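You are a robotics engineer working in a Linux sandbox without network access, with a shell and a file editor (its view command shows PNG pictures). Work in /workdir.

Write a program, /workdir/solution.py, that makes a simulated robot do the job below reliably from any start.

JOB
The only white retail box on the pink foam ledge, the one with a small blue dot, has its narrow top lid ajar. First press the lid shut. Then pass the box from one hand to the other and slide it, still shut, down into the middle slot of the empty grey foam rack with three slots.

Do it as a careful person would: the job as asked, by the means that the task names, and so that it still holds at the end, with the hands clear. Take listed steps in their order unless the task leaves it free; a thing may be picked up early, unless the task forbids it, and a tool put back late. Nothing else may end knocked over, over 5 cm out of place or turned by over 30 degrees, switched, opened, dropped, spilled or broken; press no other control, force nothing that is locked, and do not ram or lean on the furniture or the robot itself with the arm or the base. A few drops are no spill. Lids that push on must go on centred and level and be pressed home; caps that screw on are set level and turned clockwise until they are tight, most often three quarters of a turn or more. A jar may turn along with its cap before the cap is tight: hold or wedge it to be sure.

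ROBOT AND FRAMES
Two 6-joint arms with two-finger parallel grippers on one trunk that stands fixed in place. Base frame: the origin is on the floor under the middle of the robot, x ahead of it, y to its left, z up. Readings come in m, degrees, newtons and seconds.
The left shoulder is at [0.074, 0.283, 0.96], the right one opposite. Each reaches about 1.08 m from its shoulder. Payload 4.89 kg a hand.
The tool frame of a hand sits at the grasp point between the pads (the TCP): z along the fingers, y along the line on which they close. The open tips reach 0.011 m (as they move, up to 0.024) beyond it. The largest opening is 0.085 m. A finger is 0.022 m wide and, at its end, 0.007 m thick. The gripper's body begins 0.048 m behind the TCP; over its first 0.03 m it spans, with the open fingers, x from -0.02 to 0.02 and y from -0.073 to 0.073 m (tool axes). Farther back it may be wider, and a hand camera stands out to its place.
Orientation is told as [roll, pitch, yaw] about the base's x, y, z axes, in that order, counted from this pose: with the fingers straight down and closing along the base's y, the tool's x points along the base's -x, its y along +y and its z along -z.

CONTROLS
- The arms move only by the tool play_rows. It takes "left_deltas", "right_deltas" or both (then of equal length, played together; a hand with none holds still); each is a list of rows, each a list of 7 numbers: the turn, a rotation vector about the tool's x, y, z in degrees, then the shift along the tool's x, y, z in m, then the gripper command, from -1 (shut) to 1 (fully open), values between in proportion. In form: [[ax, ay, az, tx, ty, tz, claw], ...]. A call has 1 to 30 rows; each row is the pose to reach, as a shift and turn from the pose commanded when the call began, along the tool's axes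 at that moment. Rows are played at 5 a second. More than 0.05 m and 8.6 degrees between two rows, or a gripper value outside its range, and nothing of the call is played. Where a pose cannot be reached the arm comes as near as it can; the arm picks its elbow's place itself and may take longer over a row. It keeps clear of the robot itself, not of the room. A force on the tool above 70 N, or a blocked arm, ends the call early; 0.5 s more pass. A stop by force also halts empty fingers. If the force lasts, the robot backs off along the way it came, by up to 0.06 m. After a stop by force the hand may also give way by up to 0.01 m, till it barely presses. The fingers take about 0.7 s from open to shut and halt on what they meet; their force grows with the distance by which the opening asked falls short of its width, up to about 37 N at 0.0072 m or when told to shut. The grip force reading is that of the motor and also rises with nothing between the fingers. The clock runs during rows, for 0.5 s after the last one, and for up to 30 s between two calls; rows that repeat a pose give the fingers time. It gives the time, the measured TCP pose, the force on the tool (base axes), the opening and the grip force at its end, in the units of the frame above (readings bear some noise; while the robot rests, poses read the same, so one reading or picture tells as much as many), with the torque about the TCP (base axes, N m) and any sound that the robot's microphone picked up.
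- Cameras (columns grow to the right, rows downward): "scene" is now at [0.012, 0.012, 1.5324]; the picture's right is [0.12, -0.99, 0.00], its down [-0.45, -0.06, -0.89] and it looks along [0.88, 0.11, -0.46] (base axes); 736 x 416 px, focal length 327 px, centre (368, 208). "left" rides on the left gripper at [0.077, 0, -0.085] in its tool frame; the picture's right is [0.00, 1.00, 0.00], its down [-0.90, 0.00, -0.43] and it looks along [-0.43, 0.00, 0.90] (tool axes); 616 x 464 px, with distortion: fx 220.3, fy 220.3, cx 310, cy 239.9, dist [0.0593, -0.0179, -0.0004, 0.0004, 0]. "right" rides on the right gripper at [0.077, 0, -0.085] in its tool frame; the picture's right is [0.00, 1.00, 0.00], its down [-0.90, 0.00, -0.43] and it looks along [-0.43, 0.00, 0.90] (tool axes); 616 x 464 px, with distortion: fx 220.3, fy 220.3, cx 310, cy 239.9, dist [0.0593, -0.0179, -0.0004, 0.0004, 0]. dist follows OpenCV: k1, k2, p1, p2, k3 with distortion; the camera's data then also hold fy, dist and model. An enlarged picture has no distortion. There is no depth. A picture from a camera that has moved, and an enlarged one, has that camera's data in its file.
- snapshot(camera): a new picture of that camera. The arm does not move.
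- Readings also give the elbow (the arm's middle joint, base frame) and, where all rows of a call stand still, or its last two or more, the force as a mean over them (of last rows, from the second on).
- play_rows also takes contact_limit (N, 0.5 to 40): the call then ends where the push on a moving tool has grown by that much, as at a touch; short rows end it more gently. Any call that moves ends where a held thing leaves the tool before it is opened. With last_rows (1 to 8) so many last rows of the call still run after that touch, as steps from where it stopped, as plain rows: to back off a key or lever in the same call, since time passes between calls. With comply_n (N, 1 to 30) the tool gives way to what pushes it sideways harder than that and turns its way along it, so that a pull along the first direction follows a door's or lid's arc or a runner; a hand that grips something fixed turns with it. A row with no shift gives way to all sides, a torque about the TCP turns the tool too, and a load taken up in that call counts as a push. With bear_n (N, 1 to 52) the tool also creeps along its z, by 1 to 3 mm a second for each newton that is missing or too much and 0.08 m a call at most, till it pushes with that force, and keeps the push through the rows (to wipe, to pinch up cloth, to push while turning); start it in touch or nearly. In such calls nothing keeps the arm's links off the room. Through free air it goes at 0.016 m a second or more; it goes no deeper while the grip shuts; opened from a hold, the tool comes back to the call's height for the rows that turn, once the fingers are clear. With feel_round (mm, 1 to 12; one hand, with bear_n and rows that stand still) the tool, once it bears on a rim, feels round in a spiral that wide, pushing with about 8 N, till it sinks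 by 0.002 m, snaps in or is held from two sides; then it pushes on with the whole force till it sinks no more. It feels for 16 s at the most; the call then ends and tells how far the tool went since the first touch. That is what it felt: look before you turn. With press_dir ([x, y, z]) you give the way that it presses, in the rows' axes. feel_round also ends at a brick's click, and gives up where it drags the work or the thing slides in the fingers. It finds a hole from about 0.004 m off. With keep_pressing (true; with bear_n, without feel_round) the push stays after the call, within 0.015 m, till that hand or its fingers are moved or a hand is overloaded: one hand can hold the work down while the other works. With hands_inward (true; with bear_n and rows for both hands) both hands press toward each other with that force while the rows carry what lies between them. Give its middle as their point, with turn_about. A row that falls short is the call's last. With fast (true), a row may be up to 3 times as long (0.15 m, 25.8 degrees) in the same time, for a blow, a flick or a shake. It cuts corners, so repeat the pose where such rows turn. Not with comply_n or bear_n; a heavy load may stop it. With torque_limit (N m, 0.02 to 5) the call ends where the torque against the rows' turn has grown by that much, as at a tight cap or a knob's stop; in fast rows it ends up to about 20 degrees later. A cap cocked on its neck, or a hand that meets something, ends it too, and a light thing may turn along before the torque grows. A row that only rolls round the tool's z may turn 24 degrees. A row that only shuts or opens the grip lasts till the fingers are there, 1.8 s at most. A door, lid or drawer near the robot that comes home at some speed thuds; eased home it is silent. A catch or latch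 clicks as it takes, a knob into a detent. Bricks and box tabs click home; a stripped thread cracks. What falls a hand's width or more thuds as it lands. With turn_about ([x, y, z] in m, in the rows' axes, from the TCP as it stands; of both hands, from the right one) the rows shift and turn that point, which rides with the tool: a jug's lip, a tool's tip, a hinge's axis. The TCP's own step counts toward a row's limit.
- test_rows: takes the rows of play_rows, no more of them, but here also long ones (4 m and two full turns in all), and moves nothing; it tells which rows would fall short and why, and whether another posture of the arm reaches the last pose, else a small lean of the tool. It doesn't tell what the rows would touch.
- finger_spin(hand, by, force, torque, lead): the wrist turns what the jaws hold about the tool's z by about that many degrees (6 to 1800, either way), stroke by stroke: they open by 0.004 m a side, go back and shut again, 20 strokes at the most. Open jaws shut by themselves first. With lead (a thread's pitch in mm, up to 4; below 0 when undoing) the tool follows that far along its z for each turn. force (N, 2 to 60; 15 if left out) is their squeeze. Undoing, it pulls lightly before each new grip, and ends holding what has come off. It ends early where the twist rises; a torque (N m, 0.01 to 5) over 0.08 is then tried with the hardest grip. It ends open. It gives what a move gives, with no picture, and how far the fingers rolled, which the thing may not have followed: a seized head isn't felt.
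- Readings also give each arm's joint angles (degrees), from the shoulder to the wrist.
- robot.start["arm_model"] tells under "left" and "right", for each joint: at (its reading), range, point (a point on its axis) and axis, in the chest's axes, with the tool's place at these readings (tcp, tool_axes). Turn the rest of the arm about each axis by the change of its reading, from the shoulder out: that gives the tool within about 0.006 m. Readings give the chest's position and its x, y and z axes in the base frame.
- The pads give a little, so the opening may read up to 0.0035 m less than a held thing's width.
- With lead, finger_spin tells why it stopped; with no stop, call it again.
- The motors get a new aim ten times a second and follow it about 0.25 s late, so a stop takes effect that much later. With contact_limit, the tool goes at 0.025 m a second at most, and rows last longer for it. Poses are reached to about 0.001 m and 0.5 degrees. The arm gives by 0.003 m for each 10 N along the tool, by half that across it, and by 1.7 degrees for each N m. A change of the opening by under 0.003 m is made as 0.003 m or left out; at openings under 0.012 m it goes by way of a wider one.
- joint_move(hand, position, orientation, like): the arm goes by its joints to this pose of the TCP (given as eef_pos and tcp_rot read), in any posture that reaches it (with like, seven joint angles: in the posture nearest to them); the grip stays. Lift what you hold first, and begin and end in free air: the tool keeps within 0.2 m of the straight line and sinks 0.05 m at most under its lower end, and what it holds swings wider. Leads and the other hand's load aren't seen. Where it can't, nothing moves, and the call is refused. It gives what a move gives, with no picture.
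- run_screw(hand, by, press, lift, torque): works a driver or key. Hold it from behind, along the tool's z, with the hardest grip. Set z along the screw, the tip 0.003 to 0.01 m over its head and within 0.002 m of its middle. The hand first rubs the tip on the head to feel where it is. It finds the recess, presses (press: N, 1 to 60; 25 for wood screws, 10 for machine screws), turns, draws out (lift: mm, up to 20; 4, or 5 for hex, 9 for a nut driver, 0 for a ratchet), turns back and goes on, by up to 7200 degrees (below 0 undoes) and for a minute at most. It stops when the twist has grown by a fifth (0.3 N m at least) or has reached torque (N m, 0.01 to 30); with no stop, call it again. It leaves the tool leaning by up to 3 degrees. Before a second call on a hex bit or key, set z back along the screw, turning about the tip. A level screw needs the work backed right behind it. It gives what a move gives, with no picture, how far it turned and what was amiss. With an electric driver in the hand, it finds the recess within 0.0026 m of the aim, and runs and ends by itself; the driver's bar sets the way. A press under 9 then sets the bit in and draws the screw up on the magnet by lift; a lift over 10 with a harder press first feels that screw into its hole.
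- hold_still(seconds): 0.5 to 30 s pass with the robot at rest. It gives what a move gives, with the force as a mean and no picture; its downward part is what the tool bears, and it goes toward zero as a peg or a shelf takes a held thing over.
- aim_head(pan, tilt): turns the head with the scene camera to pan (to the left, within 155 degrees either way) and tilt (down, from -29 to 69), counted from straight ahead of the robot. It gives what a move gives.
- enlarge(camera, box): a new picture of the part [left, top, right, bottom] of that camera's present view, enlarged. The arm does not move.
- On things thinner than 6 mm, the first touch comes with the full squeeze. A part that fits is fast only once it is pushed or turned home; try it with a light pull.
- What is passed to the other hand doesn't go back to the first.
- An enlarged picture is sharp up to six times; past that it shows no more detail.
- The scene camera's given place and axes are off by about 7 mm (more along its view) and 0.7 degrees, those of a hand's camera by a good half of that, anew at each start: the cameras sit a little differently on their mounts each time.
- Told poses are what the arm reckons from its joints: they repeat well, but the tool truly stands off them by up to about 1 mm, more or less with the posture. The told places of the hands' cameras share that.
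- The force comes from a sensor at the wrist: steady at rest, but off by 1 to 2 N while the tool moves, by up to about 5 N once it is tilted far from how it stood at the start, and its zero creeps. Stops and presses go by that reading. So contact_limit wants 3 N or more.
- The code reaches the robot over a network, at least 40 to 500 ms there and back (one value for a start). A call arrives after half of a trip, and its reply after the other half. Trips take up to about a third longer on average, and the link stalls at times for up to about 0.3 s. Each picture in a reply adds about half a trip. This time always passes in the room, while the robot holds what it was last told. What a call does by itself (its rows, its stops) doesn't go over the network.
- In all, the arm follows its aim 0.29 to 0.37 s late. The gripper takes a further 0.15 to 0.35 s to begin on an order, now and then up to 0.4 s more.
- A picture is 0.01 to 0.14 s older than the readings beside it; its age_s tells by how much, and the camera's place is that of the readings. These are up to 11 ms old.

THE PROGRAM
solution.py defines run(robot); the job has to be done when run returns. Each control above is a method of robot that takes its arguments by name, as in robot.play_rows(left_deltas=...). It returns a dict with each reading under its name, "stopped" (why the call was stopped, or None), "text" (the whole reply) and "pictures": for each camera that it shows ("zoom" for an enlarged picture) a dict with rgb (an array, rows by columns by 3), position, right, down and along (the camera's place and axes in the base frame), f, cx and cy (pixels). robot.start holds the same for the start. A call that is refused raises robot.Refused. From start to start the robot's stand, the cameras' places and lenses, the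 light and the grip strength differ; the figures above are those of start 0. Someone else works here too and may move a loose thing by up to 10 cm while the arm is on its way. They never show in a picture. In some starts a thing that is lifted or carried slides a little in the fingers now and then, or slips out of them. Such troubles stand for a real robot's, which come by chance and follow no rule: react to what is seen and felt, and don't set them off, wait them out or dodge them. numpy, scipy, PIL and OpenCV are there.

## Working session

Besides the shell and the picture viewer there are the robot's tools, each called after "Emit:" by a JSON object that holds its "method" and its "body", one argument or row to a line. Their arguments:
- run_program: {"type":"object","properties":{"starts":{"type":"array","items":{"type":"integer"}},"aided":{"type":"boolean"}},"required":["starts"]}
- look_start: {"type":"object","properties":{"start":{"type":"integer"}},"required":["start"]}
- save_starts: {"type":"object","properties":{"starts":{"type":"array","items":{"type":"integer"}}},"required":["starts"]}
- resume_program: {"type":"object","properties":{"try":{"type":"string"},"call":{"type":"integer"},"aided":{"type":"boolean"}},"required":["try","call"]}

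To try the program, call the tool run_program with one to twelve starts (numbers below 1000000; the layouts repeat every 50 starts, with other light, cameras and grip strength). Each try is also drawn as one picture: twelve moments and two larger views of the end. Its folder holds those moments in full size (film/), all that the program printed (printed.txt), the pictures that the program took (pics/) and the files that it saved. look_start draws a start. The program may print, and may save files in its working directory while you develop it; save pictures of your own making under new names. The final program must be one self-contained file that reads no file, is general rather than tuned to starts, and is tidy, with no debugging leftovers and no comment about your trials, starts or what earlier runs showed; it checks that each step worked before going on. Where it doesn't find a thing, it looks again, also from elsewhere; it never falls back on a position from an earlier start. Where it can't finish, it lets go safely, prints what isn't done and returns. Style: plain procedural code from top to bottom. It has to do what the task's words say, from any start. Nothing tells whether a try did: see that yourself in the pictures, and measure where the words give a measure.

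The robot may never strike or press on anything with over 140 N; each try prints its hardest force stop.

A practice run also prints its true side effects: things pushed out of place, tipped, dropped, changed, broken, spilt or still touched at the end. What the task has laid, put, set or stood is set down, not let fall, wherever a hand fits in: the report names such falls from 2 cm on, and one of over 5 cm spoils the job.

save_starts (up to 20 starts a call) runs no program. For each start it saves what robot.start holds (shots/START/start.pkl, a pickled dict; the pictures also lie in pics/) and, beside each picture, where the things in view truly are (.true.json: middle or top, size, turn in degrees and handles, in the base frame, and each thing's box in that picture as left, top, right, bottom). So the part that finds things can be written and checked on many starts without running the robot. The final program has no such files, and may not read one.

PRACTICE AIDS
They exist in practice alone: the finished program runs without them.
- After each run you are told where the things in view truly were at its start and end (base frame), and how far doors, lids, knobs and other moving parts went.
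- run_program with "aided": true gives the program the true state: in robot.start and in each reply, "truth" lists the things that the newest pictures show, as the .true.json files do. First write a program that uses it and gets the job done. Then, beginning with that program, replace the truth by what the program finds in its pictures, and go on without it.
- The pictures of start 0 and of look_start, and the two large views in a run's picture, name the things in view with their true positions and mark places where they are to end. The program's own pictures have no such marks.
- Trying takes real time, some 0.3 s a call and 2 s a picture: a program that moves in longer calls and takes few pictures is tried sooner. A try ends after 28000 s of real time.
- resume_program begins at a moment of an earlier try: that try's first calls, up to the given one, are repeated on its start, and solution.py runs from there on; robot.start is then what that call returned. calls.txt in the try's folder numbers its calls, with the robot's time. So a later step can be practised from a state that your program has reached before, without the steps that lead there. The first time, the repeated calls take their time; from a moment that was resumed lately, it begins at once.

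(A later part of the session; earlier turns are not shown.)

Emit:
{"method": "run_program", "body": {
  "starts": [20,1,28,29,30,31,32,33],
  "aided": true
}}

```text
start 20: the program ran to its end; ended at 295 s after 237 calls; force stops 0; side effects: none; picture: runs/018_start20/film.png
truly, at the start (base frame, m): blue-dot retail box lid middle [0.907, 0.159, 0.88], turned to 23.3 degrees (shut 0.0, open 110.0); blue-dot retail box middle [0.906, 0.158, 0.812], turned -72.0 degrees; middle rack slot top [0.915, -0.1, 0.762], turned -90.0 degrees; mobile phone middle [0.906, 0.358, 0.754], turned -89.0 degrees; blue-dot retail box tuck tab middle [0.896, 0.155, 0.878], turned to 103.0 degrees (shut 90.0, open 22.0)
truly, at the end (base frame, m): blue-dot retail box lid middle [0.926, -0.1, 0.887], turned to -0.0 degrees (shut 0.0, open 110.0); blue-dot retail box middle [0.92, -0.1, 0.824], turned -90.0 degrees; middle rack slot top [0.915, -0.1, 0.762], turned -90.0 degrees
truly, parts that move: blue-dot retail box lid turns from 0 (shut) to 110 (open) degrees: 23.3 at the start, -0 to 23.3 on the way, -0 at the end; blue-dot retail box tuck tab turns from 90 (shut) to 22 (open) degrees: 103 at the start, 87.9 to 103 on the way, 88.2 at the end; first green pallet slides from 0 (shut) to 343 (open) mm: -0 at the start, -0 to -0 on the way, -0 at the end; pink-dot retail box left dust flap turns from 0 (shut) to 90 (open) degrees: 80 at the start, 80 to 80 on the way, 80 at the end; pink-dot retail box tuck tab turns from 90 (shut) to 22 (open) degrees: 16 at the start, 16 to 16 on the way, 16 at the end; blue-dot retail box right dust flap turns from 0 (shut) to 90 (open) degrees: 13.4 at the start, 0.8 to 13.4 on the way, 0.9 at the end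; second green pallet slides from 0 (shut) to 343 (open) mm: 0 at the start, 0 to 0 on the way, 0 at the end; pink-dot retail box lid turns from 0 (shut) to 110 (open) degrees: 84.4 at the start, 84.4 to 84.4 on the way, 84.4 at the end
Done: the box was shut and passed on, and sits in the middle slot.

start 1: the program ran to its end; ended at 262 s after 250 calls; force stops 0; side effects: none; picture: runs/018_start1/film.png
truly, at the start (base frame, m): blue-dot retail box lid middle [0.857, 0.208, 0.88], turned to 23.3 degrees (shut 0.0, open 110.0); blue-dot retail box middle [0.856, 0.208, 0.812], turned -72.0 degrees; middle rack slot top [0.865, -0.05, 0.762], turned -90.0 degrees; blue-dot retail box tuck tab middle [0.846, 0.205, 0.878], turned to 103.0 degrees (shut 90.0, open 22.0)
truly, at the end (base frame, m): blue-dot retail box lid middle [0.876, -0.05, 0.887], turned to -0.0 degrees (shut 0.0, open 110.0); blue-dot retail box middle [0.87, -0.05, 0.824], turned -90.0 degrees; middle rack slot top [0.865, -0.05, 0.762], turned -90.0 degrees; yellow film scrap middle [0.797, -0.457, 0.767], turned -90.0 degrees; yellow film scrap middle [0.802, -0.375, 0.765], turned -90.0 degrees
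truly, parts that move: blue-dot retail box lid turns from 0 (shut) to 110 (open) degrees: 23.3 at the start, -0 to 23.3 on the way, -0 at the end; blue-dot retail box tuck tab turns from 90 (shut) to 22 (open) degrees: 103 at the start, 87.9 to 103 on the way, 88 at the end; blue-dot retail box left dust flap turns from 0 (shut) to 90 (open) degrees: 13.4 at the start, 0.9 to 13.4 on the way, 0.9 at the end; first green pallet slides from 0 (shut) to 343 (open) mm: -0 at the start, -0 to -0 on the way, -0 at the end; pink-dot retail box left dust flap turns from 0 (shut) to 90 (open) degrees: 80 at the start, 80 to 80 on the way, 80 at the end; pink-dot retail box tuck tab turns from 90 (shut) to 22 (open) degrees: 16 at the start, 16 to 16 on the way, 16 at the end; blue-dot retail box right dust flap turns from 0 (shut) to 90 (open) degrees: 13.4 at the start, 0.8 to 13.4 on the way, 0.9 at the end; second green pallet slides from 0 (shut) to 343 (open) mm: 0 at the start, 0 to 0 on the way, 0 at the end
Done: the box was shut and passed on, and sits in the middle slot.

start 28: the program ran to its end; ended at 319 s after 238 calls; force stops 0; side effects: none; picture: runs/018_start28/film.png
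truly, at the start (base frame, m): blue-dot retail box lid middle [0.857, 0.208, 0.88], turned to 23.3 degrees (shut 0.0, open 110.0); blue-dot retail box middle [0.856, 0.208, 0.812], turned -72.0 degrees; middle rack slot top [0.865, -0.05, 0.762], turned -90.0 degrees; blue-dot retail box tuck tab middle [0.846, 0.205, 0.878], turned to 103.0 degrees (shut 90.0, open 22.0); mobile phone middle [0.856, 0.408, 0.754], turned -89.0 degrees; foam box rack middle [0.866, -0.05, 0.775], turned -90.0 degrees; grey tape ball middle [0.828, -0.239, 0.755], turned -90.0 degrees
truly, at the end (base frame, m): blue-dot retail box lid middle [0.876, -0.05, 0.887], turned to -0.0 degrees (shut 0.0, open 110.0); blue-dot retail box middle [0.87, -0.05, 0.824], turned -90.0 degrees; middle rack slot top [0.865, -0.05, 0.762], turned -90.0 degrees; yellow film scrap middle [0.797, -0.457, 0.767], turned -90.0 degrees; yellow film scrap middle [0.802, -0.375, 0.765], turned -90.0 degrees
truly, parts that move: blue-dot retail box lid turns from 0 (shut) to 110 (open) degrees: 23.3 at the start, -0 to 23.3 on the way, -0 at the end; blue-dot retail box tuck tab turns from 90 (shut) to 22 (open) degrees: 103 at the start, 87.9 to 103 on the way, 88 at the end; blue-dot retail box left dust flap turns from 0 (shut) to 90 (open) degrees: 13.4 at the start, 0.9 to 13.4 on the way, 0.9 at the end; first green pallet slides from 0 (shut) to 343 (open) mm: -0 at the start, -0 to -0 on the way, -0 at the end; blue-dot retail box right dust flap turns from 0 (shut) to 90 (open) degrees: 13.4 at the start, 0.8 to 13.4 on the way, 0.9 at the end; pink-dot retail box left dust flap turns from 0 (shut) to 90 (open) degrees: 80 at the start, 80 to 80 on the way, 80 at the end; second green pallet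 slides from 0 (shut) to 343 (open) mm: 0 at the start, 0 to 0 on the way, 0 at the end; pink-dot retail box tuck tab turns from 90 (shut) to 22 (open) degrees: 16 at the start, 16 to 16 on the way, 16 at the end
Done: the box was shut and passed on, and sits in the middle slot.

start 29: the program ran to its end; ended at 312 s after 270 calls; force stops 0; side effects: none; picture: runs/018_start29/film.png
truly, at the start (base frame, m): blue-dot retail box lid middle [0.807, 0.158, 0.88], turned to 23.3 degrees (shut 0.0, open 110.0); blue-dot retail box middle [0.806, 0.158, 0.812], turned -72.0 degrees; middle rack slot top [0.815, -0.1, 0.762], turned -90.0 degrees; blue-dot retail box left dust flap middle [0.783, 0.227, 0.876], turned to 13.4 degrees (shut 0.0, open 90.0); blue-dot retail box tuck tab middle [0.796, 0.155, 0.878], turned to 103.0 degrees (shut 90.0, open 22.0); mobile phone middle [0.806, 0.358, 0.754], turned -89.0 degrees; grey tape ball middle [0.778, -0.289, 0.755], turned -90.0 degrees; foam box rack middle [0.816, -0.1, 0.775], turned -90.0 degrees
truly, at the end (base frame, m): blue-dot retail box lid middle [0.826, -0.1, 0.887], turned to -0.0 degrees (shut 0.0, open 110.0); blue-dot retail box middle [0.82, -0.1, 0.824], turned -90.0 degrees; middle rack slot top [0.815, -0.1, 0.762], turned -90.0 degrees; yellow film scrap middle [0.752, -0.425, 0.765], turned -90.0 degrees; yellow film scrap middle [0.747, -0.507, 0.767], turned -90.0 degrees; grey tape ball middle [0.778, -0.289, 0.755], turned -90.0 degrees
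truly, parts that move: blue-dot retail box lid turns from 0 (shut) to 110 (open) degrees: 23.3 at the start, -0 to 23.3 on the way, -0 at the end; blue-dot retail box left dust flap turns from 0 (shut) to 90 (open) degrees: 13.4 at the start, 0.9 to 13.4 on the way, 0.9 at the end; blue-dot retail box tuck tab turns from 90 (shut) to 22 (open) degrees: 103 at the start, 87.9 to 103 on the way, 88 at the end; first green pallet slides from 0 (shut) to 343 (open) mm: -0 at the start, -0 to -0 on the way, -0 at the end; pink-dot retail box left dust flap turns from 0 (shut) to 90 (open) degrees: 80 at the start, 80 to 80 on the way, 80 at the end; blue-dot retail box right dust flap turns from 0 (shut) to 90 (open) degrees: 13.4 at the start, 0.8 to 13.4 on the way, 0.9 at the end; second green pallet slides from 0 (shut) to 343 (open) mm: 0 at the start, 0 to 0 on the way, 0 at the end; pink-dot retail box tuck tab turns from 90 (shut) to 22 (open) degrees: 16 at the start, 16 to 16 on the way, 16 at the end
Done: the box was shut and passed on, and sits in the middle slot.

start 30: the program ran to its end; ended at 755 s after 995 calls; force stops 0; side effects: none; picture: runs/018_start30/film.png
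truly, at the start (base frame, m): blue-dot retail box lid middle [0.857, 0.158, 0.88], turned to 23.3 degrees (shut 0.0, open 110.0); blue-dot retail box middle [0.856, 0.158, 0.812], turned -72.0 degrees; middle rack slot top [0.865, -0.1, 0.762], turned -90.0 degrees; blue-dot retail box left dust flap middle [0.833, 0.227, 0.876], turned to 13.4 degrees (shut 0.0, open 90.0); blue-dot retail box tuck tab middle [0.846, 0.155, 0.878], turned to 103.0 degrees (shut 90.0, open 22.0); mobile phone middle [0.856, 0.358, 0.754], turned -89.0 degrees
truly, at the end (base frame, m): blue-dot retail box lid middle [0.858, 0.105, 0.876], turned to -0.0 degrees (shut 0.0, open 110.0); blue-dot retail box middle [0.857, 0.105, 0.812], turned -91.0 degrees; middle rack slot top [0.865, -0.1, 0.762], turned -90.0 degrees; yellow film scrap middle [0.802, -0.425, 0.765], turned -90.0 degrees; yellow film scrap middle [0.797, -0.507, 0.767], turned -90.0 degrees
truly, parts that move: blue-dot retail box lid turns from 0 (shut) to 110 (open) degrees: 23.3 at the start, -0 to 23.3 on the way, -0 at the end; blue-dot retail box left dust flap turns from 0 (shut) to 90 (open) degrees: 13.4 at the start, 0.8 to 13.4 on the way, 0.9 at the end; blue-dot retail box tuck tab turns from 90 (shut) to 22 (open) degrees: 103 at the start, 87.9 to 103 on the way, 88.1 at the end; first green pallet slides from 0 (shut) to 343 (open) mm: -0 at the start, -0 to -0 on the way, -0 at the end; blue-dot retail box right dust flap turns from 0 (shut) to 90 (open) degrees: 13.4 at the start, 0.8 to 13.4 on the way, 0.9 at the end; pink-dot retail box left dust flap turns from 0 (shut) to 90 (open) degrees: 80 at the start, 80 to 80 on the way, 80 at the end; second green pallet slides from 0 (shut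) to 343 (open) mm: 0 at the start, 0 to 0 on the way, 0 at the end; pink-dot retail box tuck tab turns from 90 (shut) to 22 (open) degrees: 16 at the start, 16 to 16 on the way, 16 at the end
Trying to slide the box into the middle slot: the rack is not to be seen
Trying to slide the box into the middle slot: the box is not to be seen
Trying to slide the box into the middle slot: the box is not to be seen
Trying to slide the box into the middle slot: the box is not to be seen
Trying to slide the box into the middle slot: the box is not to be seen
Not done: slide the box into the middle slot; leave the box shut, with the hands clear

start 31: the program ran to its end; ended at 295 s after 236 calls; force stops 0; side effects: none; picture: runs/018_start31/film.png
truly, at the start (base frame, m): blue-dot retail box lid middle [0.857, 0.208, 0.88], turned to 23.3 degrees (shut 0.0, open 110.0); blue-dot retail box middle [0.856, 0.208, 0.812], turned -72.0 degrees; middle rack slot top [0.865, -0.05, 0.762], turned -90.0 degrees; foam box rack middle [0.866, -0.05, 0.775], turned -90.0 degrees; blue-dot retail box tuck tab middle [0.846, 0.205, 0.878], turned to 103.0 degrees (shut 90.0, open 22.0); grey tape ball middle [0.828, -0.239, 0.755], turned -90.0 degrees
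truly, at the end (base frame, m): blue-dot retail box lid middle [0.876, -0.051, 0.887], turned to -0.0 degrees (shut 0.0, open 110.0); blue-dot retail box middle [0.87, -0.051, 0.824], turned -90.0 degrees; middle rack slot top [0.865, -0.05, 0.762], turned -90.0 degrees; yellow film scrap middle [0.797, -0.457, 0.767], turned -90.0 degrees; yellow film scrap middle [0.802, -0.375, 0.765], turned -90.0 degrees
truly, parts that move: blue-dot retail box lid turns from 0 (shut) to 110 (open) degrees: 23.3 at the start, -0 to 23.3 on the way, -0 at the end; blue-dot retail box tuck tab turns from 90 (shut) to 22 (open) degrees: 103 at the start, 87.9 to 103 on the way, 88 at the end; blue-dot retail box left dust flap turns from 0 (shut) to 90 (open) degrees: 13.4 at the start, 0.9 to 13.4 on the way, 0.9 at the end; first green pallet slides from 0 (shut) to 343 (open) mm: -0 at the start, -0 to -0 on the way, -0 at the end; pink-dot retail box left dust flap turns from 0 (shut) to 90 (open) degrees: 80 at the start, 80 to 80 on the way, 80 at the end; blue-dot retail box right dust flap turns from 0 (shut) to 90 (open) degrees: 13.4 at the start, 0.8 to 13.4 on the way, 0.9 at the end; pink-dot retail box tuck tab turns from 90 (shut) to 22 (open) degrees: 16 at the start, 16 to 16 on the way, 16 at the end; pink-dot retail box lid turns from 0 (shut) to 110 (open) degrees: 84.4 at the start, 84.4 to 84.4 on the way, 84.4 at the end
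Done: the box was shut and passed on, and sits in the middle slot.

start 32: the program ran to its end; ended at 263 s after 240 calls; force stops 0; side effects: none; picture: runs/018_start32/film.png
truly, at the start (base frame, m): blue-dot retail box lid middle [0.807, 0.158, 0.88], turned to 23.3 degrees (shut 0.0, open 110.0); blue-dot retail box middle [0.806, 0.158, 0.812], turned -72.0 degrees; middle rack slot top [0.815, -0.1, 0.762], turned -90.0 degrees; blue-dot retail box tuck tab middle [0.796, 0.155, 0.878], turned to 103.0 degrees (shut 90.0, open 22.0); foam box rack middle [0.816, -0.1, 0.775], turned -90.0 degrees; grey tape ball middle [0.778, -0.289, 0.755], turned -90.0 degrees
truly, at the end (base frame, m): blue-dot retail box lid middle [0.826, -0.099, 0.887], turned to -0.0 degrees (shut 0.0, open 110.0); blue-dot retail box middle [0.82, -0.099, 0.824], turned -90.0 degrees; middle rack slot top [0.815, -0.1, 0.762], turned -90.0 degrees; yellow film scrap middle [0.752, -0.425, 0.765], turned -90.0 degrees; yellow film scrap middle [0.747, -0.507, 0.767], turned -90.0 degrees; grey tape ball middle [0.778, -0.289, 0.755], turned -90.0 degrees
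truly, parts that move: blue-dot retail box lid turns from 0 (shut) to 110 (open) degrees: 23.3 at the start, -0 to 23.3 on the way, -0 at the end; blue-dot retail box tuck tab turns from 90 (shut) to 22 (open) degrees: 103 at the start, 87.9 to 103 on the way, 88 at the end; blue-dot retail box left dust flap turns from 0 (shut) to 90 (open) degrees: 13.4 at the start, 0.9 to 13.4 on the way, 0.9 at the end; first green pallet slides from 0 (shut) to 343 (open) mm: -0 at the start, -0 to -0 on the way, -0 at the end; pink-dot retail box left dust flap turns from 0 (shut) to 90 (open) degrees: 80 at the start, 80 to 80 on the way, 80 at the end; blue-dot retail box right dust flap turns from 0 (shut) to 90 (open) degrees: 13.4 at the start, 0.8 to 13.4 on the way, 0.9 at the end; pink-dot retail box tuck tab turns from 90 (shut) to 22 (open) degrees: 16 at the start, 16 to 16 on the way, 16 at the end; pink-dot retail box lid turns from 0 (shut) to 110 (open) degrees: 84.4 at the start, 84.4 to 84.4 on the way, 84.4 at the end
Done: the box was shut and passed on, and sits in the middle slot.

start 33: the program ran to its end; ended at 330 s after 240 calls; force stops 0; side effects: none; picture: runs/018_start33/film.png
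truly, at the start (base frame, m): blue-dot retail box lid middle [0.857, 0.158, 0.88], turned to 23.3 degrees (shut 0.0, open 110.0); blue-dot retail box middle [0.856, 0.158, 0.812], turned -72.0 degrees; middle rack slot top [0.865, -0.1, 0.762], turned -90.0 degrees; blue-dot retail box left dust flap middle [0.833, 0.227, 0.876], turned to 13.4 degrees (shut 0.0, open 90.0); blue-dot retail box tuck tab middle [0.846, 0.155, 0.878], turned to 103.0 degrees (shut 90.0, open 22.0); mobile phone middle [0.856, 0.358, 0.754], turned -89.0 degrees; foam box rack middle [0.866, -0.1, 0.775], turned -90.0 degrees
truly, at the end (base frame, m): blue-dot retail box lid middle [0.876, -0.1, 0.887], turned to -0.0 degrees (shut 0.0, open 110.0); blue-dot retail box middle [0.87, -0.1, 0.824], turned -90.0 degrees; middle rack slot top [0.865, -0.1, 0.762], turned -90.0 degrees; yellow film scrap middle [0.802, -0.425, 0.765], turned -90.0 degrees; yellow film scrap middle [0.797, -0.507, 0.767], turned -90.0 degrees
truly, parts that move: blue-dot retail box lid turns from 0 (shut) to 110 (open) degrees: 23.3 at the start, -0 to 23.3 on the way, -0 at the end; blue-dot retail box left dust flap turns from 0 (shut) to 90 (open) degrees: 13.4 at the start, 0.9 to 13.4 on the way, 0.9 at the end; blue-dot retail box tuck tab turns from 90 (shut) to 22 (open) degrees: 103 at the start, 87.9 to 103 on the way, 88.1 at the end; first green pallet slides from 0 (shut) to 343 (open) mm: -0 at the start, -0 to -0 on the way, -0 at the end; pink-dot retail box left dust flap turns from 0 (shut) to 90 (open) degrees: 80 at the start, 80 to 80 on the way, 80 at the end; blue-dot retail box right dust flap turns from 0 (shut) to 90 (open) degrees: 13.4 at the start, 0.8 to 13.4 on the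 way, 0.9 at the end; second green pallet slides from 0 (shut) to 343 (open) mm: 0 at the start, 0 to 0 on the way, 0 at the end; pink-dot retail box tuck tab turns from 90 (shut) to 22 (open) degrees: 16 at the start, 16 to 16 on the way, 16 at the end
Done: the box was shut and passed on, and sits in the middle slot.
```

```bash
cd /workdir; sed -E 's/\[([0-9.]+, ){5}/[/' runs/018_start30/log.txt | cut -c1-200 | awk 'NR<=75' | grep -vE "fingers (left|right) 65"
```

```text
   6.5 #6     confirm rack [879.1 -93.2 781.7 | yaw -90.1 inpl -0.1 lean -4.6] [0.83, 0.85, 0.83]
   9.2 #10    confirm box [866.9 164.8 802.9 | yaw -72.3 inpl -0.1 lean -0.0] [0.5, 0.51, 0.39, 0.34]
  11.7 #13    sight scene [879.2 -93.3 781.6 | yaw -90.1 inpl -0.1 lean -4.6] [1.0, 1.0]
  18.8 #17    sight right [877.3 -103.0 788.6 | yaw -90.3 inpl 0.1 lean -4.5] [1.0, 1.0]
  24.5 #21    sight right [874.0 -93.4 788.2 | yaw -90.2 inpl 0.1 lean -4.7] [1.0, 1.0]
  30.7 #25    sight right [860.8 -75.8 785.0 | yaw -90.3 inpl -0.0 lean -4.8] [0.69, 0.4]
  44.5 #30    sight left [863.6 -100.8 785.1 | yaw -90.5 inpl -0.1 lean -4.6] [1.0, 0.73]
  50.9 #34    sight left [868.9 -107.8 790.5 | yaw -90.3 inpl 0.0 lean -4.2] [1.0, 0.45]
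  57.2 #38    sight left [874.3 -103.1 790.4 | yaw -90.2 inpl 0.1 lean -4.3] [0.97, 0.97]
  65.2 #40    calib rms 2.4950940888247297
  66.4 #44    confirm box [850.0 161.0 819.9 | yaw -72.4 inpl -0.2 lean 0.1] [0.56, 0.55, 0.38, 0.34]
  66.4 #44  SURVEY rack [861.9 -97.1 798.7 | yaw -90.2 inpl -0.0 lean -4.5] box [850.0 161.0 819.9 | yaw -72.4 inpl -0.2 lean 0.1] {'scene': array([  1.89,  -2.08, -23.96,   0.08,   0.1 ,   0.05]), 'r
  66.4 #44  SHUT_LID ()
  70.6 #45    fingers left 0.0 -> 0.0 17.8N 
  77.1 #52    track box ['left'] moved 1.3 [851.0 161.0 819.1 | yaw -72.4 inpl -0.1 lean -0.1] TRUE [0.856, 0.158, 0.812] yaw -72.0 tilt 0 lid 23.3 [0.97, 0.97, 0.26, 0.21]
  77.1 #52    lid 23.0 
  80.0 #57    track box ['left'] moved 0.3 [851.2 161.2 819.0 | yaw -72.3 inpl -0.1 lean -0.2] TRUE [0.856, 0.158, 0.812] yaw -72.0 tilt 0 lid 23.3 [0.97, 0.97, 0.27, 0.21]
  85.3 #58     ! play_rows None ['heard: thud, thud']
  85.3 #58    feel left False short [-0.02  0.71  2.33 -0.33  0.26 -0.28] F [-0.9, -1.1, 5.7] 
  90.1 #65    track box ['left'] moved 0.4 [851.5 161.1 818.8 | yaw -72.4 inpl -0.1 lean -0.2] TRUE [0.856, 0.158, 0.812] yaw -72.0 tilt 0 lid -0.0 [0.93, 0.93, 0.24, 0.21]
  90.1 #65    lid 1.5 
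  90.1 #65    lid 1.5 
  94.9 #67  PASS_BOX ()
  94.9 #67  PICK_UP ('left',)
  94.9 #69    track box [] moved 1.2 [850.5 160.9 819.5 | yaw -72.5 inpl -0.2 lean -0.2] TRUE [0.856, 0.158, 0.812] yaw -72.0 tilt 0 lid -0.0 [0.91, 0.91, 0.23, 0.16]
  94.9 #69    lid 1.5 
  94.9 #69  CLOSE_ON_BOX ('left',)
 104.9 #77    track box ['left'] moved 2.1 [852.1 161.3 818.3 | yaw -72.3 inpl -0.0 lean -0.2] TRUE [0.856, 0.158, 0.812] yaw -72.0 tilt 0 lid -0.0 [0.93, 0.93, 0.38, 0.4]
 111.2 #79    feel left False short [ 0.09  0.02 -0.35 -0.04 -0.06 -0.03] F [-1.0, -2.0, 3.6] 
 111.2 #83    track box ['left'] moved 0.3 [852.0 161.1 818.3 | yaw -72.3 inpl -0.0 lean -0.4] TRUE [0.856, 0.158, 0.812] yaw -72.0 tilt 0 lid -0.0 [0.86, 0.85, 0.41, 0.28]
 115.8 #85    fingers left 22.3 -> 24.8 8.4N 
 117.5 #90    track box ['left'] moved 1.0 [850.9 160.8 853.2 | yaw -72.3 inpl 0.2 lean 0.4] TRUE [0.854, 0.157, 0.848] yaw -72.0 tilt 1 lid -0.0 [0.98, 0.98, 0.28, 0.23]
 117.5 #92    track rack [] moved 0.1 [862.0 -97.1 798.7 | yaw -90.2 inpl -0.1 lean -4.5]  [1.0, 1.0, 0.13, 0.18]
 122.3 #97    track box ['left'] moved 1.4 [848.5 107.0 853.5 | yaw -90.4 inpl 0.1 lean -1.0] TRUE [0.851, 0.104, 0.848] yaw -90.0 tilt 0 lid -0.0 [0.87, 0.87, 0.26, 0.24]
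 122.3 #97  CLOSE_ON_BOX ('right',)
 134.2 #107   track box ['right', 'left'] moved 1.1 [849.2 107.2 852.8 | yaw -90.4 inpl -0.1 lean -0.4] TRUE [0.852, 0.104, 0.848] yaw -90.0 tilt 0 lid -0.0 [0.76, 0.76, 0.31, 0.28]
 140.8 #109   feel right False short [-0.08  0.05 -0.37 -0.07  0.05 -0.07] F [3.3, -1.4, 2.3] 
 140.8 #115   track box ['right', 'left'] moved 0.5 [849.5 107.4 852.3 | yaw -90.3 inpl -0.2 lean -0.2] TRUE [0.852, 0.104, 0.848] yaw -90.0 tilt 0 lid -0.0 [0.76, 0.76, 0.33, 0.26]
 145.5 #117   fingers right 22.3 -> 24.8 8.6N 
 145.5 #123   track box ['right', 'left'] moved 0.8 [848.5 107.3 852.4 | yaw -91.2 inpl -0.1 lean -0.5] TRUE [0.851, 0.104, 0.848] yaw -91.0 tilt 0 lid -0.0 [0.73, 0.73, 0.35, 0.3]
 145.5 #123 RACK_BOX ()
 145.5 #123 WITHDRAW ('left',)
 151.8 #129   track box ['right'] moved 0.5 [848.0 107.2 852.4 | yaw -90.9 inpl 0.0 lean -0.4] TRUE [0.85, 0.104, 0.847] yaw -91.0 tilt 0 lid -0.0 [0.82, 0.81, 0.26, 0.23]
 151.8 #129   lid 1.5 
 151.8 #131   track rack [] moved 0.2 [862.2 -97.1 798.6 | yaw -90.2 inpl -0.1 lean -4.5]  [1.0, 1.0, 0.16, 0.1]
 155.0 #136   track box ['right'] moved 0.5 [849.5 107.4 876.7 | yaw -90.7 inpl -0.8 lean -5.3] TRUE [0.851, 0.104, 0.872] yaw -90.0 tilt 4 lid -0.0 [0.85, 0.85, 0.37, 0.27]
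 158.3 #141   track box ['right'] moved 1.0 [853.3 56.8 876.8 | yaw -90.4 inpl -0.2 lean -5.3] TRUE [0.856, 0.053, 0.871] yaw -90.0 tilt 4 lid -0.0 [0.87, 0.86, 0.37, 0.24]
 161.4 #146   track box ['right'] moved 1.6 [860.3 4.4 875.2 | yaw -90.4 inpl -0.5 lean -4.8] TRUE [0.862, 0.001, 0.871] yaw -90.0 tilt 4 lid -0.0 [0.86, 0.84, 0.28, 0.23]
 164.3 #151   track box ['right'] moved 0.4 [863.4 -46.2 876.1 | yaw -90.6 inpl -0.7 lean -5.0] TRUE [0.865, -0.049, 0.872] yaw -90.0 tilt 4 lid -0.0 [0.84, 0.84, 0.29, 0.23]
 167.4 #156   track box ['right'] moved 1.8 [866.7 -96.9 876.7 | yaw -89.3 inpl 0.8 lean -4.4] TRUE [0.87, -0.1, 0.871] yaw -90.0 tilt 3 lid -0.0 [0.78, 0.79, 0.36, 0.3]
 174.0 #165   track box ['right', 'left'] moved 1.1 [865.6 -96.9 877.0 | yaw -89.8 inpl 0.6 lean -3.3] TRUE [0.87, -0.1, 0.871] yaw -89.0 tilt 3 lid -0.0 [0.65, 0.63, 0.17, 0.18]
 177.8 #175   confirm rack None [0.33, 0.47, 0.48]
 177.8 #177   confirm rack None [0.44, 0.46, 0.52, 0.54]
 177.8 #179   confirm rack None [0.32, 0.44, 0.4]
 177.8 #181   confirm rack None [0.37, 0.35, 0.38, 0.35, 0.36]
 182.6 #185   confirm rack None [0.46, 0.46, 0.48, 0.5, 0.48]
 182.6 #187   confirm rack None 
 182.6 #189   confirm rack None [0.37, 0.31, 0.32]
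 182.6 #191   confirm rack None [0.0]
 187.3 #195   confirm rack None [0.38, 0.45, 0.45]
 187.3 #197   confirm rack None [0.38, 0.4, 0.38, 0.34, 0.35]
 187.3 #199   confirm rack None 
 187.3 #201   confirm rack None 
 191.7 #205   confirm rack None [0.34, 0.34, 0.47, 0.47]
 191.7 #207   confirm rack None [0.57, 0.56, 0.59, 0.6, 0.6]
 191.7 #209   confirm rack None [0.31, 0.47, 0.45, 0.4]
 191.7 #211   confirm rack None 
 196.4 #215   confirm rack None [0.32, 0.47, 0.47]
 196.4 #217   confirm rack None [0.46, 0.48, 0.48, 0.45, 0.45]
 196.4 #219   confirm rack None [0.45, 0.44, 0.36]
 196.4 #221   confirm rack None [0.38, 0.41, 0.38, 0.38, 0.36]
```

View /workdir/runs/018_start30/film.png

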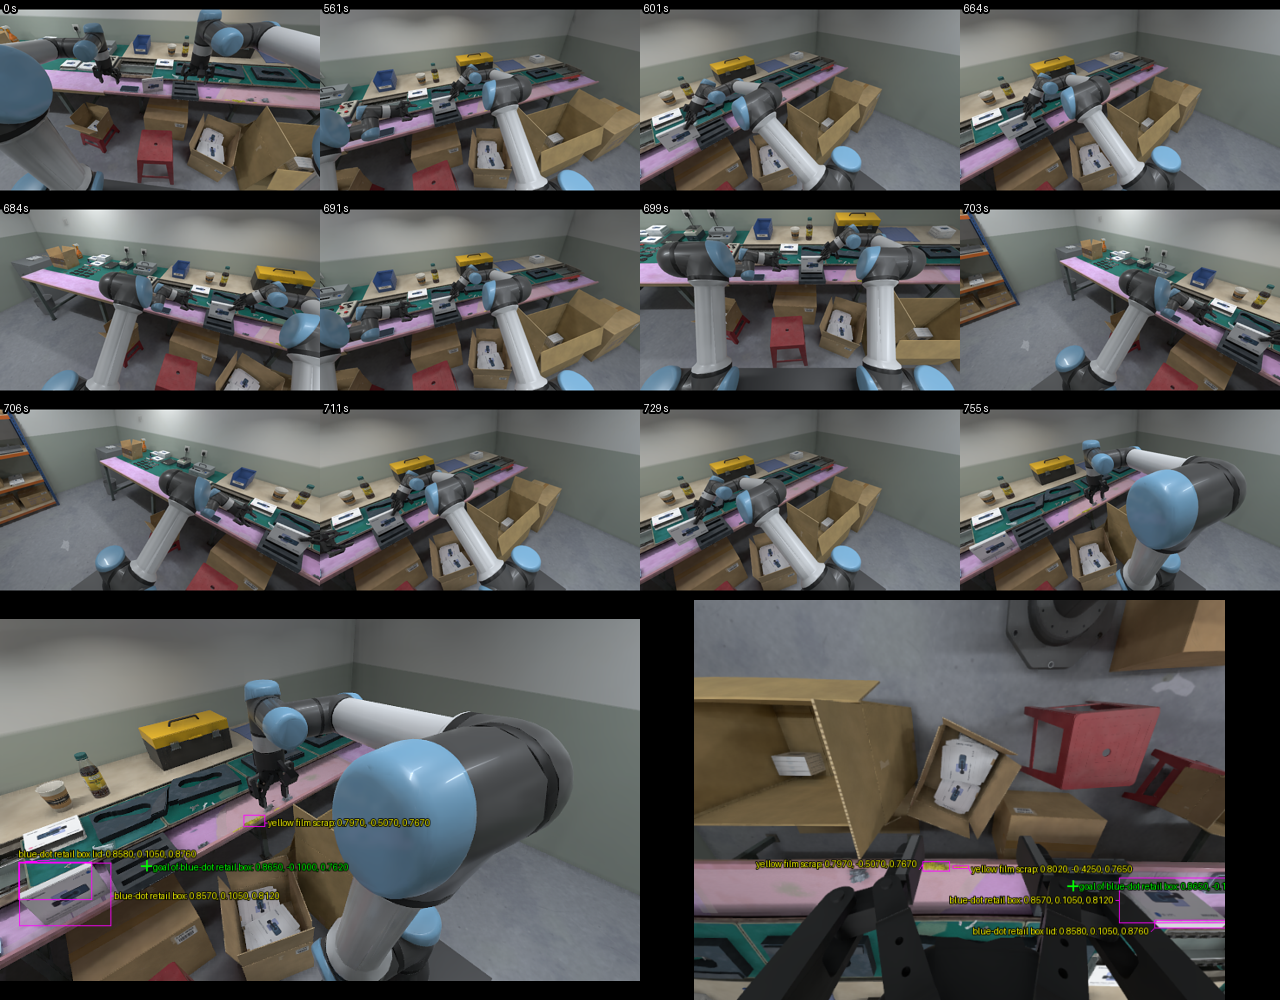

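```bash
cd /workdir && python3 rp.py runs/018_start30 25r 30r; grep -h "calib rms" runs/01[458]_*/log.txt | awk '{printf "%.2f ", $5}'; echo; grep -h "sight" runs/01[458]_*/log.txt | sed -E 's/.*\] \[/[/' | sort | uniq -c | sort -k1,1nr | awk '{printf "%s x%s%s; ", $1,$2,$3}'; echo; grep -E "X |^ *[0-9.]+ #[0-9]+ *[A-Z]|track" runs/018_start30/log.txt | sed -E 's/\[([0-9.]+, ){5}/[/' | sed -n '26,70p' | cut -c1-180
```

```text
0.48 0.51 0.42 0.50 0.47 0.63 0.54 0.57 0.61 0.36 0.76 0.48 0.43 0.44 0.47 0.55 0.51 0.55 2.50 0.60 0.64 0.40 
80 x[1.0,1.0]; 21 x[0.98,0.98]; 18 x[0.99,0.99]; 5 x[0.97,0.97]; 4 x[0.96,0.96]; 2 x[0.99,0.35]; 2 x[1.0,0.32]; 1 x[0.65,0.98]; 1 x[0.69,0.4]; 1 x[0.74,0.98]; 1 x[0.94,0.94]; 1 x[0.96,0.64]; 1 x[0.97,0.41]; 1 x[0.97,0.66]; 1 x[0.98,0.37]; 1 x[0.98,0.46]; 1 x[0.98,0.56]; 1 x[0.98,0.68]; 1 x[0.99,0.24]; 1 x[0.99,0.45]; 1 x[1.0,0.25]; 1 x[1.0,0.28]; 1 x[1.0,0.33]; 1 x[1.0,0.35]; 1 x[1.0,0.36]; 1 x[1.0,0.41]; 1 x[1.0,0.45]; 1 x[1.0,0.4]; 1 x[1.0,0.73]; 
 164.3 #151   track box ['right'] moved 0.4 [863.4 -46.2 876.1 | yaw -90.6 inpl -0.7 lean -5.0] TRUE [0.865, -0.049, 0.872] yaw -90.0 tilt 4 lid -0.0 [0.84, 0.84, 0.29, 0.23]
 167.4 #156   track box ['right'] moved 1.8 [866.7 -96.9 876.7 | yaw -89.3 inpl 0.8 lean -4.4] TRUE [0.87, -0.1, 0.871] yaw -90.0 tilt 3 lid -0.0 [0.78, 0.79, 0.36, 0.3]
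 174.0 #165   track box ['right', 'left'] moved 1.1 [865.6 -96.9 877.0 | yaw -89.8 inpl 0.6 lean -3.3] TRUE [0.87, -0.1, 0.871] yaw -89.0 tilt 3 lid -0.0 [0.65, 0.63, 0.17, 0.18]
 206.4 #241   X track the rack is not to be seen [0.31, 0.29, 0.38, 0.33]
 206.4 #241   X rack_box the rack is not to be seen 
 206.4 #241 LET_GO ()
 217.1 #243 SET_DOWN ()
 217.1 #247   track box ['right'] moved 4.1 [867.5 -94.3 879.5 | yaw -89.6 inpl 0.3 lean -3.0] TRUE [0.869, -0.1, 0.871] yaw -89.0 tilt 3 lid -0.0 [0.84, 0.79, 0.25, 0.25]
 219.1 #252   track box ['right'] moved 0.4 [867.3 -94.3 877.2 | yaw -89.5 inpl 0.3 lean -3.0] TRUE [0.87, -0.1, 0.869] yaw -89.0 tilt 3 lid -0.0 [0.84, 0.76, 0.23, 0.24]
 222.2 #257   track box ['right'] moved 0.3 [863.8 -43.8 875.5 | yaw -89.7 inpl 0.3 lean -4.5] TRUE [0.866, -0.05, 0.867] yaw -90.0 tilt 4 lid -0.0 [0.86, 0.86, 0.24, 0.22]
 225.1 #262   track box ['right'] moved 0.2 [861.8 6.9 875.7 | yaw -90.7 inpl -0.3 lean -4.2] TRUE [0.863, 0.001, 0.868] yaw -91.0 tilt 4 lid -0.0 [0.87, 0.86, 0.26, 0.24]
 228.1 #267   track box ['right'] moved 1.7 [856.9 56.3 877.6 | yaw -89.7 inpl 0.2 lean -4.3] TRUE [0.859, 0.051, 0.869] yaw -90.0 tilt 5 lid -0.0 [0.82, 0.83, 0.26, 0.24]
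 231.1 #272   track box ['right'] moved 1.4 [856.0 108.4 876.1 | yaw -90.9 inpl -0.5 lean -4.5] TRUE [0.857, 0.102, 0.868] yaw -91.0 tilt 5 lid -0.0 [0.78, 0.75, 0.27, 0.25]
 234.1 #277   track box ['right'] moved 1.3 [856.9 108.3 823.7 | yaw -91.6 inpl 0.0 lean -0.9] TRUE [0.858, 0.102, 0.816] yaw -91.0 tilt 1 lid -0.0 [0.78, 0.78, 0.25, 0.26]
 236.5 #278 WITHDRAW ('right',)
 250.8 #283 RACK_BOX ()
 250.8 #285   track rack [] moved 6.8 [868.1 -94.0 797.8 | yaw -90.2 inpl -0.0 lean -4.6]  [1.0, 1.0, 0.12, 0.09]
 250.8 #287   track box [] moved 3.1 [859.1 108.6 818.8 | yaw -90.3 inpl 0.0 lean -0.5] TRUE [0.858, 0.102, 0.812] yaw -90.0 tilt 0 lid -0.0 [0.8, 0.81, 0.22, 0.19]
 250.8 #287 PICK_UP ('right',)
 250.8 #289   track box [] moved 0.4 [859.4 108.7 818.6 | yaw -90.4 inpl -0.0 lean -0.7] TRUE [0.858, 0.102, 0.812] yaw -90.0 tilt 0 lid -0.0 [0.94, 0.94, 0.2, 0.23]
 250.8 #289 CLOSE_ON_BOX ('right',)
 263.2 #297   track box ['right'] moved 4.3 [856.0 108.2 821.2 | yaw -90.8 inpl -0.3 lean 0.1] TRUE [0.858, 0.102, 0.812] yaw -90.0 tilt 0 lid -0.0 [0.8, 0.81, 0.24, 0.23]
 269.2 #303   track box ['right'] moved 0.5 [856.0 107.7 821.3 | yaw -89.9 inpl 0.3 lean 0.1] TRUE [0.858, 0.102, 0.812] yaw -90.0 tilt 0 lid -0.0 [0.84, 0.86, 0.29, 0.25]
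 275.3 #310   track box ['right'] moved 2.1 [854.1 107.3 857.3 | yaw -90.0 inpl 0.3 lean 0.9] TRUE [0.857, 0.102, 0.848] yaw -90.0 tilt 1 lid -0.0 [0.77, 0.77, 0.26, 0.23]
 275.3 #314   track box ['right'] moved 0.3 [854.1 107.3 857.0 | yaw -90.0 inpl 0.3 lean 0.9] TRUE [0.857, 0.102, 0.847] yaw -90.0 tilt 1 lid -0.0 [0.77, 0.77, 0.28, 0.22]
 275.3 #316   track rack [] moved 0.1 [868.1 -94.0 797.9 | yaw -90.2 inpl -0.0 lean -4.6]  [1.0, 1.0, 0.13, 0.23]
 279.3 #321   track box ['right'] moved 2.5 [856.4 108.3 874.7 | yaw -90.6 inpl -0.2 lean -4.9] TRUE [0.857, 0.103, 0.867] yaw -90.0 tilt 5 lid -0.0 [0.8, 0.8, 0.29, 0.25]
 282.4 #326   track box ['right'] moved 2.1 [859.7 57.0 875.5 | yaw -89.8 inpl 0.3 lean -4.7] TRUE [0.862, 0.052, 0.867] yaw -90.0 tilt 5 lid -0.0 [0.84, 0.84, 0.24, 0.23]
 285.4 #331   track box ['right'] moved 1.1 [866.7 7.6 874.5 | yaw -91.0 inpl -0.4 lean -4.6] TRUE [0.868, 0.002, 0.866] yaw -91.0 tilt 5 lid -0.0 [0.86, 0.85, 0.24, 0.24]
 288.3 #336   track box ['right'] moved 0.6 [868.8 -43.4 874.6 | yaw -89.8 inpl -0.0 lean -5.0] TRUE [0.87, -0.049, 0.866] yaw -90.0 tilt 5 lid -0.0 [0.87, 0.87, 0.27, 0.22]
 291.4 #341   track box ['right'] moved 0.7 [875.0 -94.5 875.1 | yaw -90.7 inpl -0.1 lean -4.8] TRUE [0.876, -0.1, 0.867] yaw -90.0 tilt 5 lid -0.0 [0.89, 0.89, 0.2, 0.19]
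 331.2 #419   X track the box is not to be seen [0.12, 0.13, 0.14, 0.16]
 331.2 #419   X rack_box the box is not to be seen 
 331.2 #419 LET_GO ()
 342.3 #421 SET_DOWN ()
 342.3 #425   track box ['right'] moved 0.2 [875.0 -94.5 875.0 | yaw -90.7 inpl -0.2 lean -5.0] TRUE [0.876, -0.1, 0.867] yaw -90.0 tilt 5 lid -0.0 [0.89, 0.89, 0.17, 0.19]
 344.3 #430   track box ['right'] moved 0.1 [875.1 -94.5 874.9 | yaw -90.7 inpl -0.2 lean -5.0] TRUE [0.876, -0.1, 0.867] yaw -90.0 tilt 5 lid -0.0 [0.89, 0.88, 0.21, 0.19]
 347.3 #435   track box ['right'] moved 0.9 [869.1 -43.3 876.5 | yaw -89.9 inpl 0.4 lean -4.6] TRUE [0.871, -0.049, 0.868] yaw -90.0 tilt 4 lid -0.0 [0.87, 0.87, 0.27, 0.25]
 350.2 #440   track box ['right'] moved 0.9 [865.6 8.2 875.0 | yaw -90.5 inpl -0.3 lean -4.1] TRUE [0.867, 0.002, 0.867] yaw -90.0 tilt 4 lid -0.0 [0.87, 0.86, 0.27, 0.24]
 353.2 #445   track box ['right'] moved 1.7 [859.1 59.0 876.7 | yaw -89.4 inpl 0.2 lean -4.3] TRUE [0.861, 0.054, 0.868] yaw -90.0 tilt 4 lid -0.0 [0.81, 0.81, 0.25, 0.24]
 356.3 #450   track box ['right'] moved 1.4 [855.8 110.6 877.0 | yaw -90.8 inpl -0.3 lean -4.7] TRUE [0.857, 0.105, 0.869] yaw -91.0 tilt 5 lid -0.0 [0.82, 0.79, 0.29, 0.27]
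 359.3 #455   track box ['right'] moved 1.8 [855.5 110.6 825.0 | yaw -90.6 inpl 0.2 lean 0.1] TRUE [0.858, 0.105, 0.816] yaw -91.0 tilt 0 lid -0.0 [0.85, 0.84, 0.24, 0.25]
 361.8 #456 WITHDRAW ('right',)
 376.1 #461 RACK_BOX ()
 376.1 #463   track rack [] moved 0.1 [868.1 -94.1 797.8 | yaw -90.2 inpl -0.0 lean -4.6]  [1.0, 1.0, 0.13, 0.24]
```

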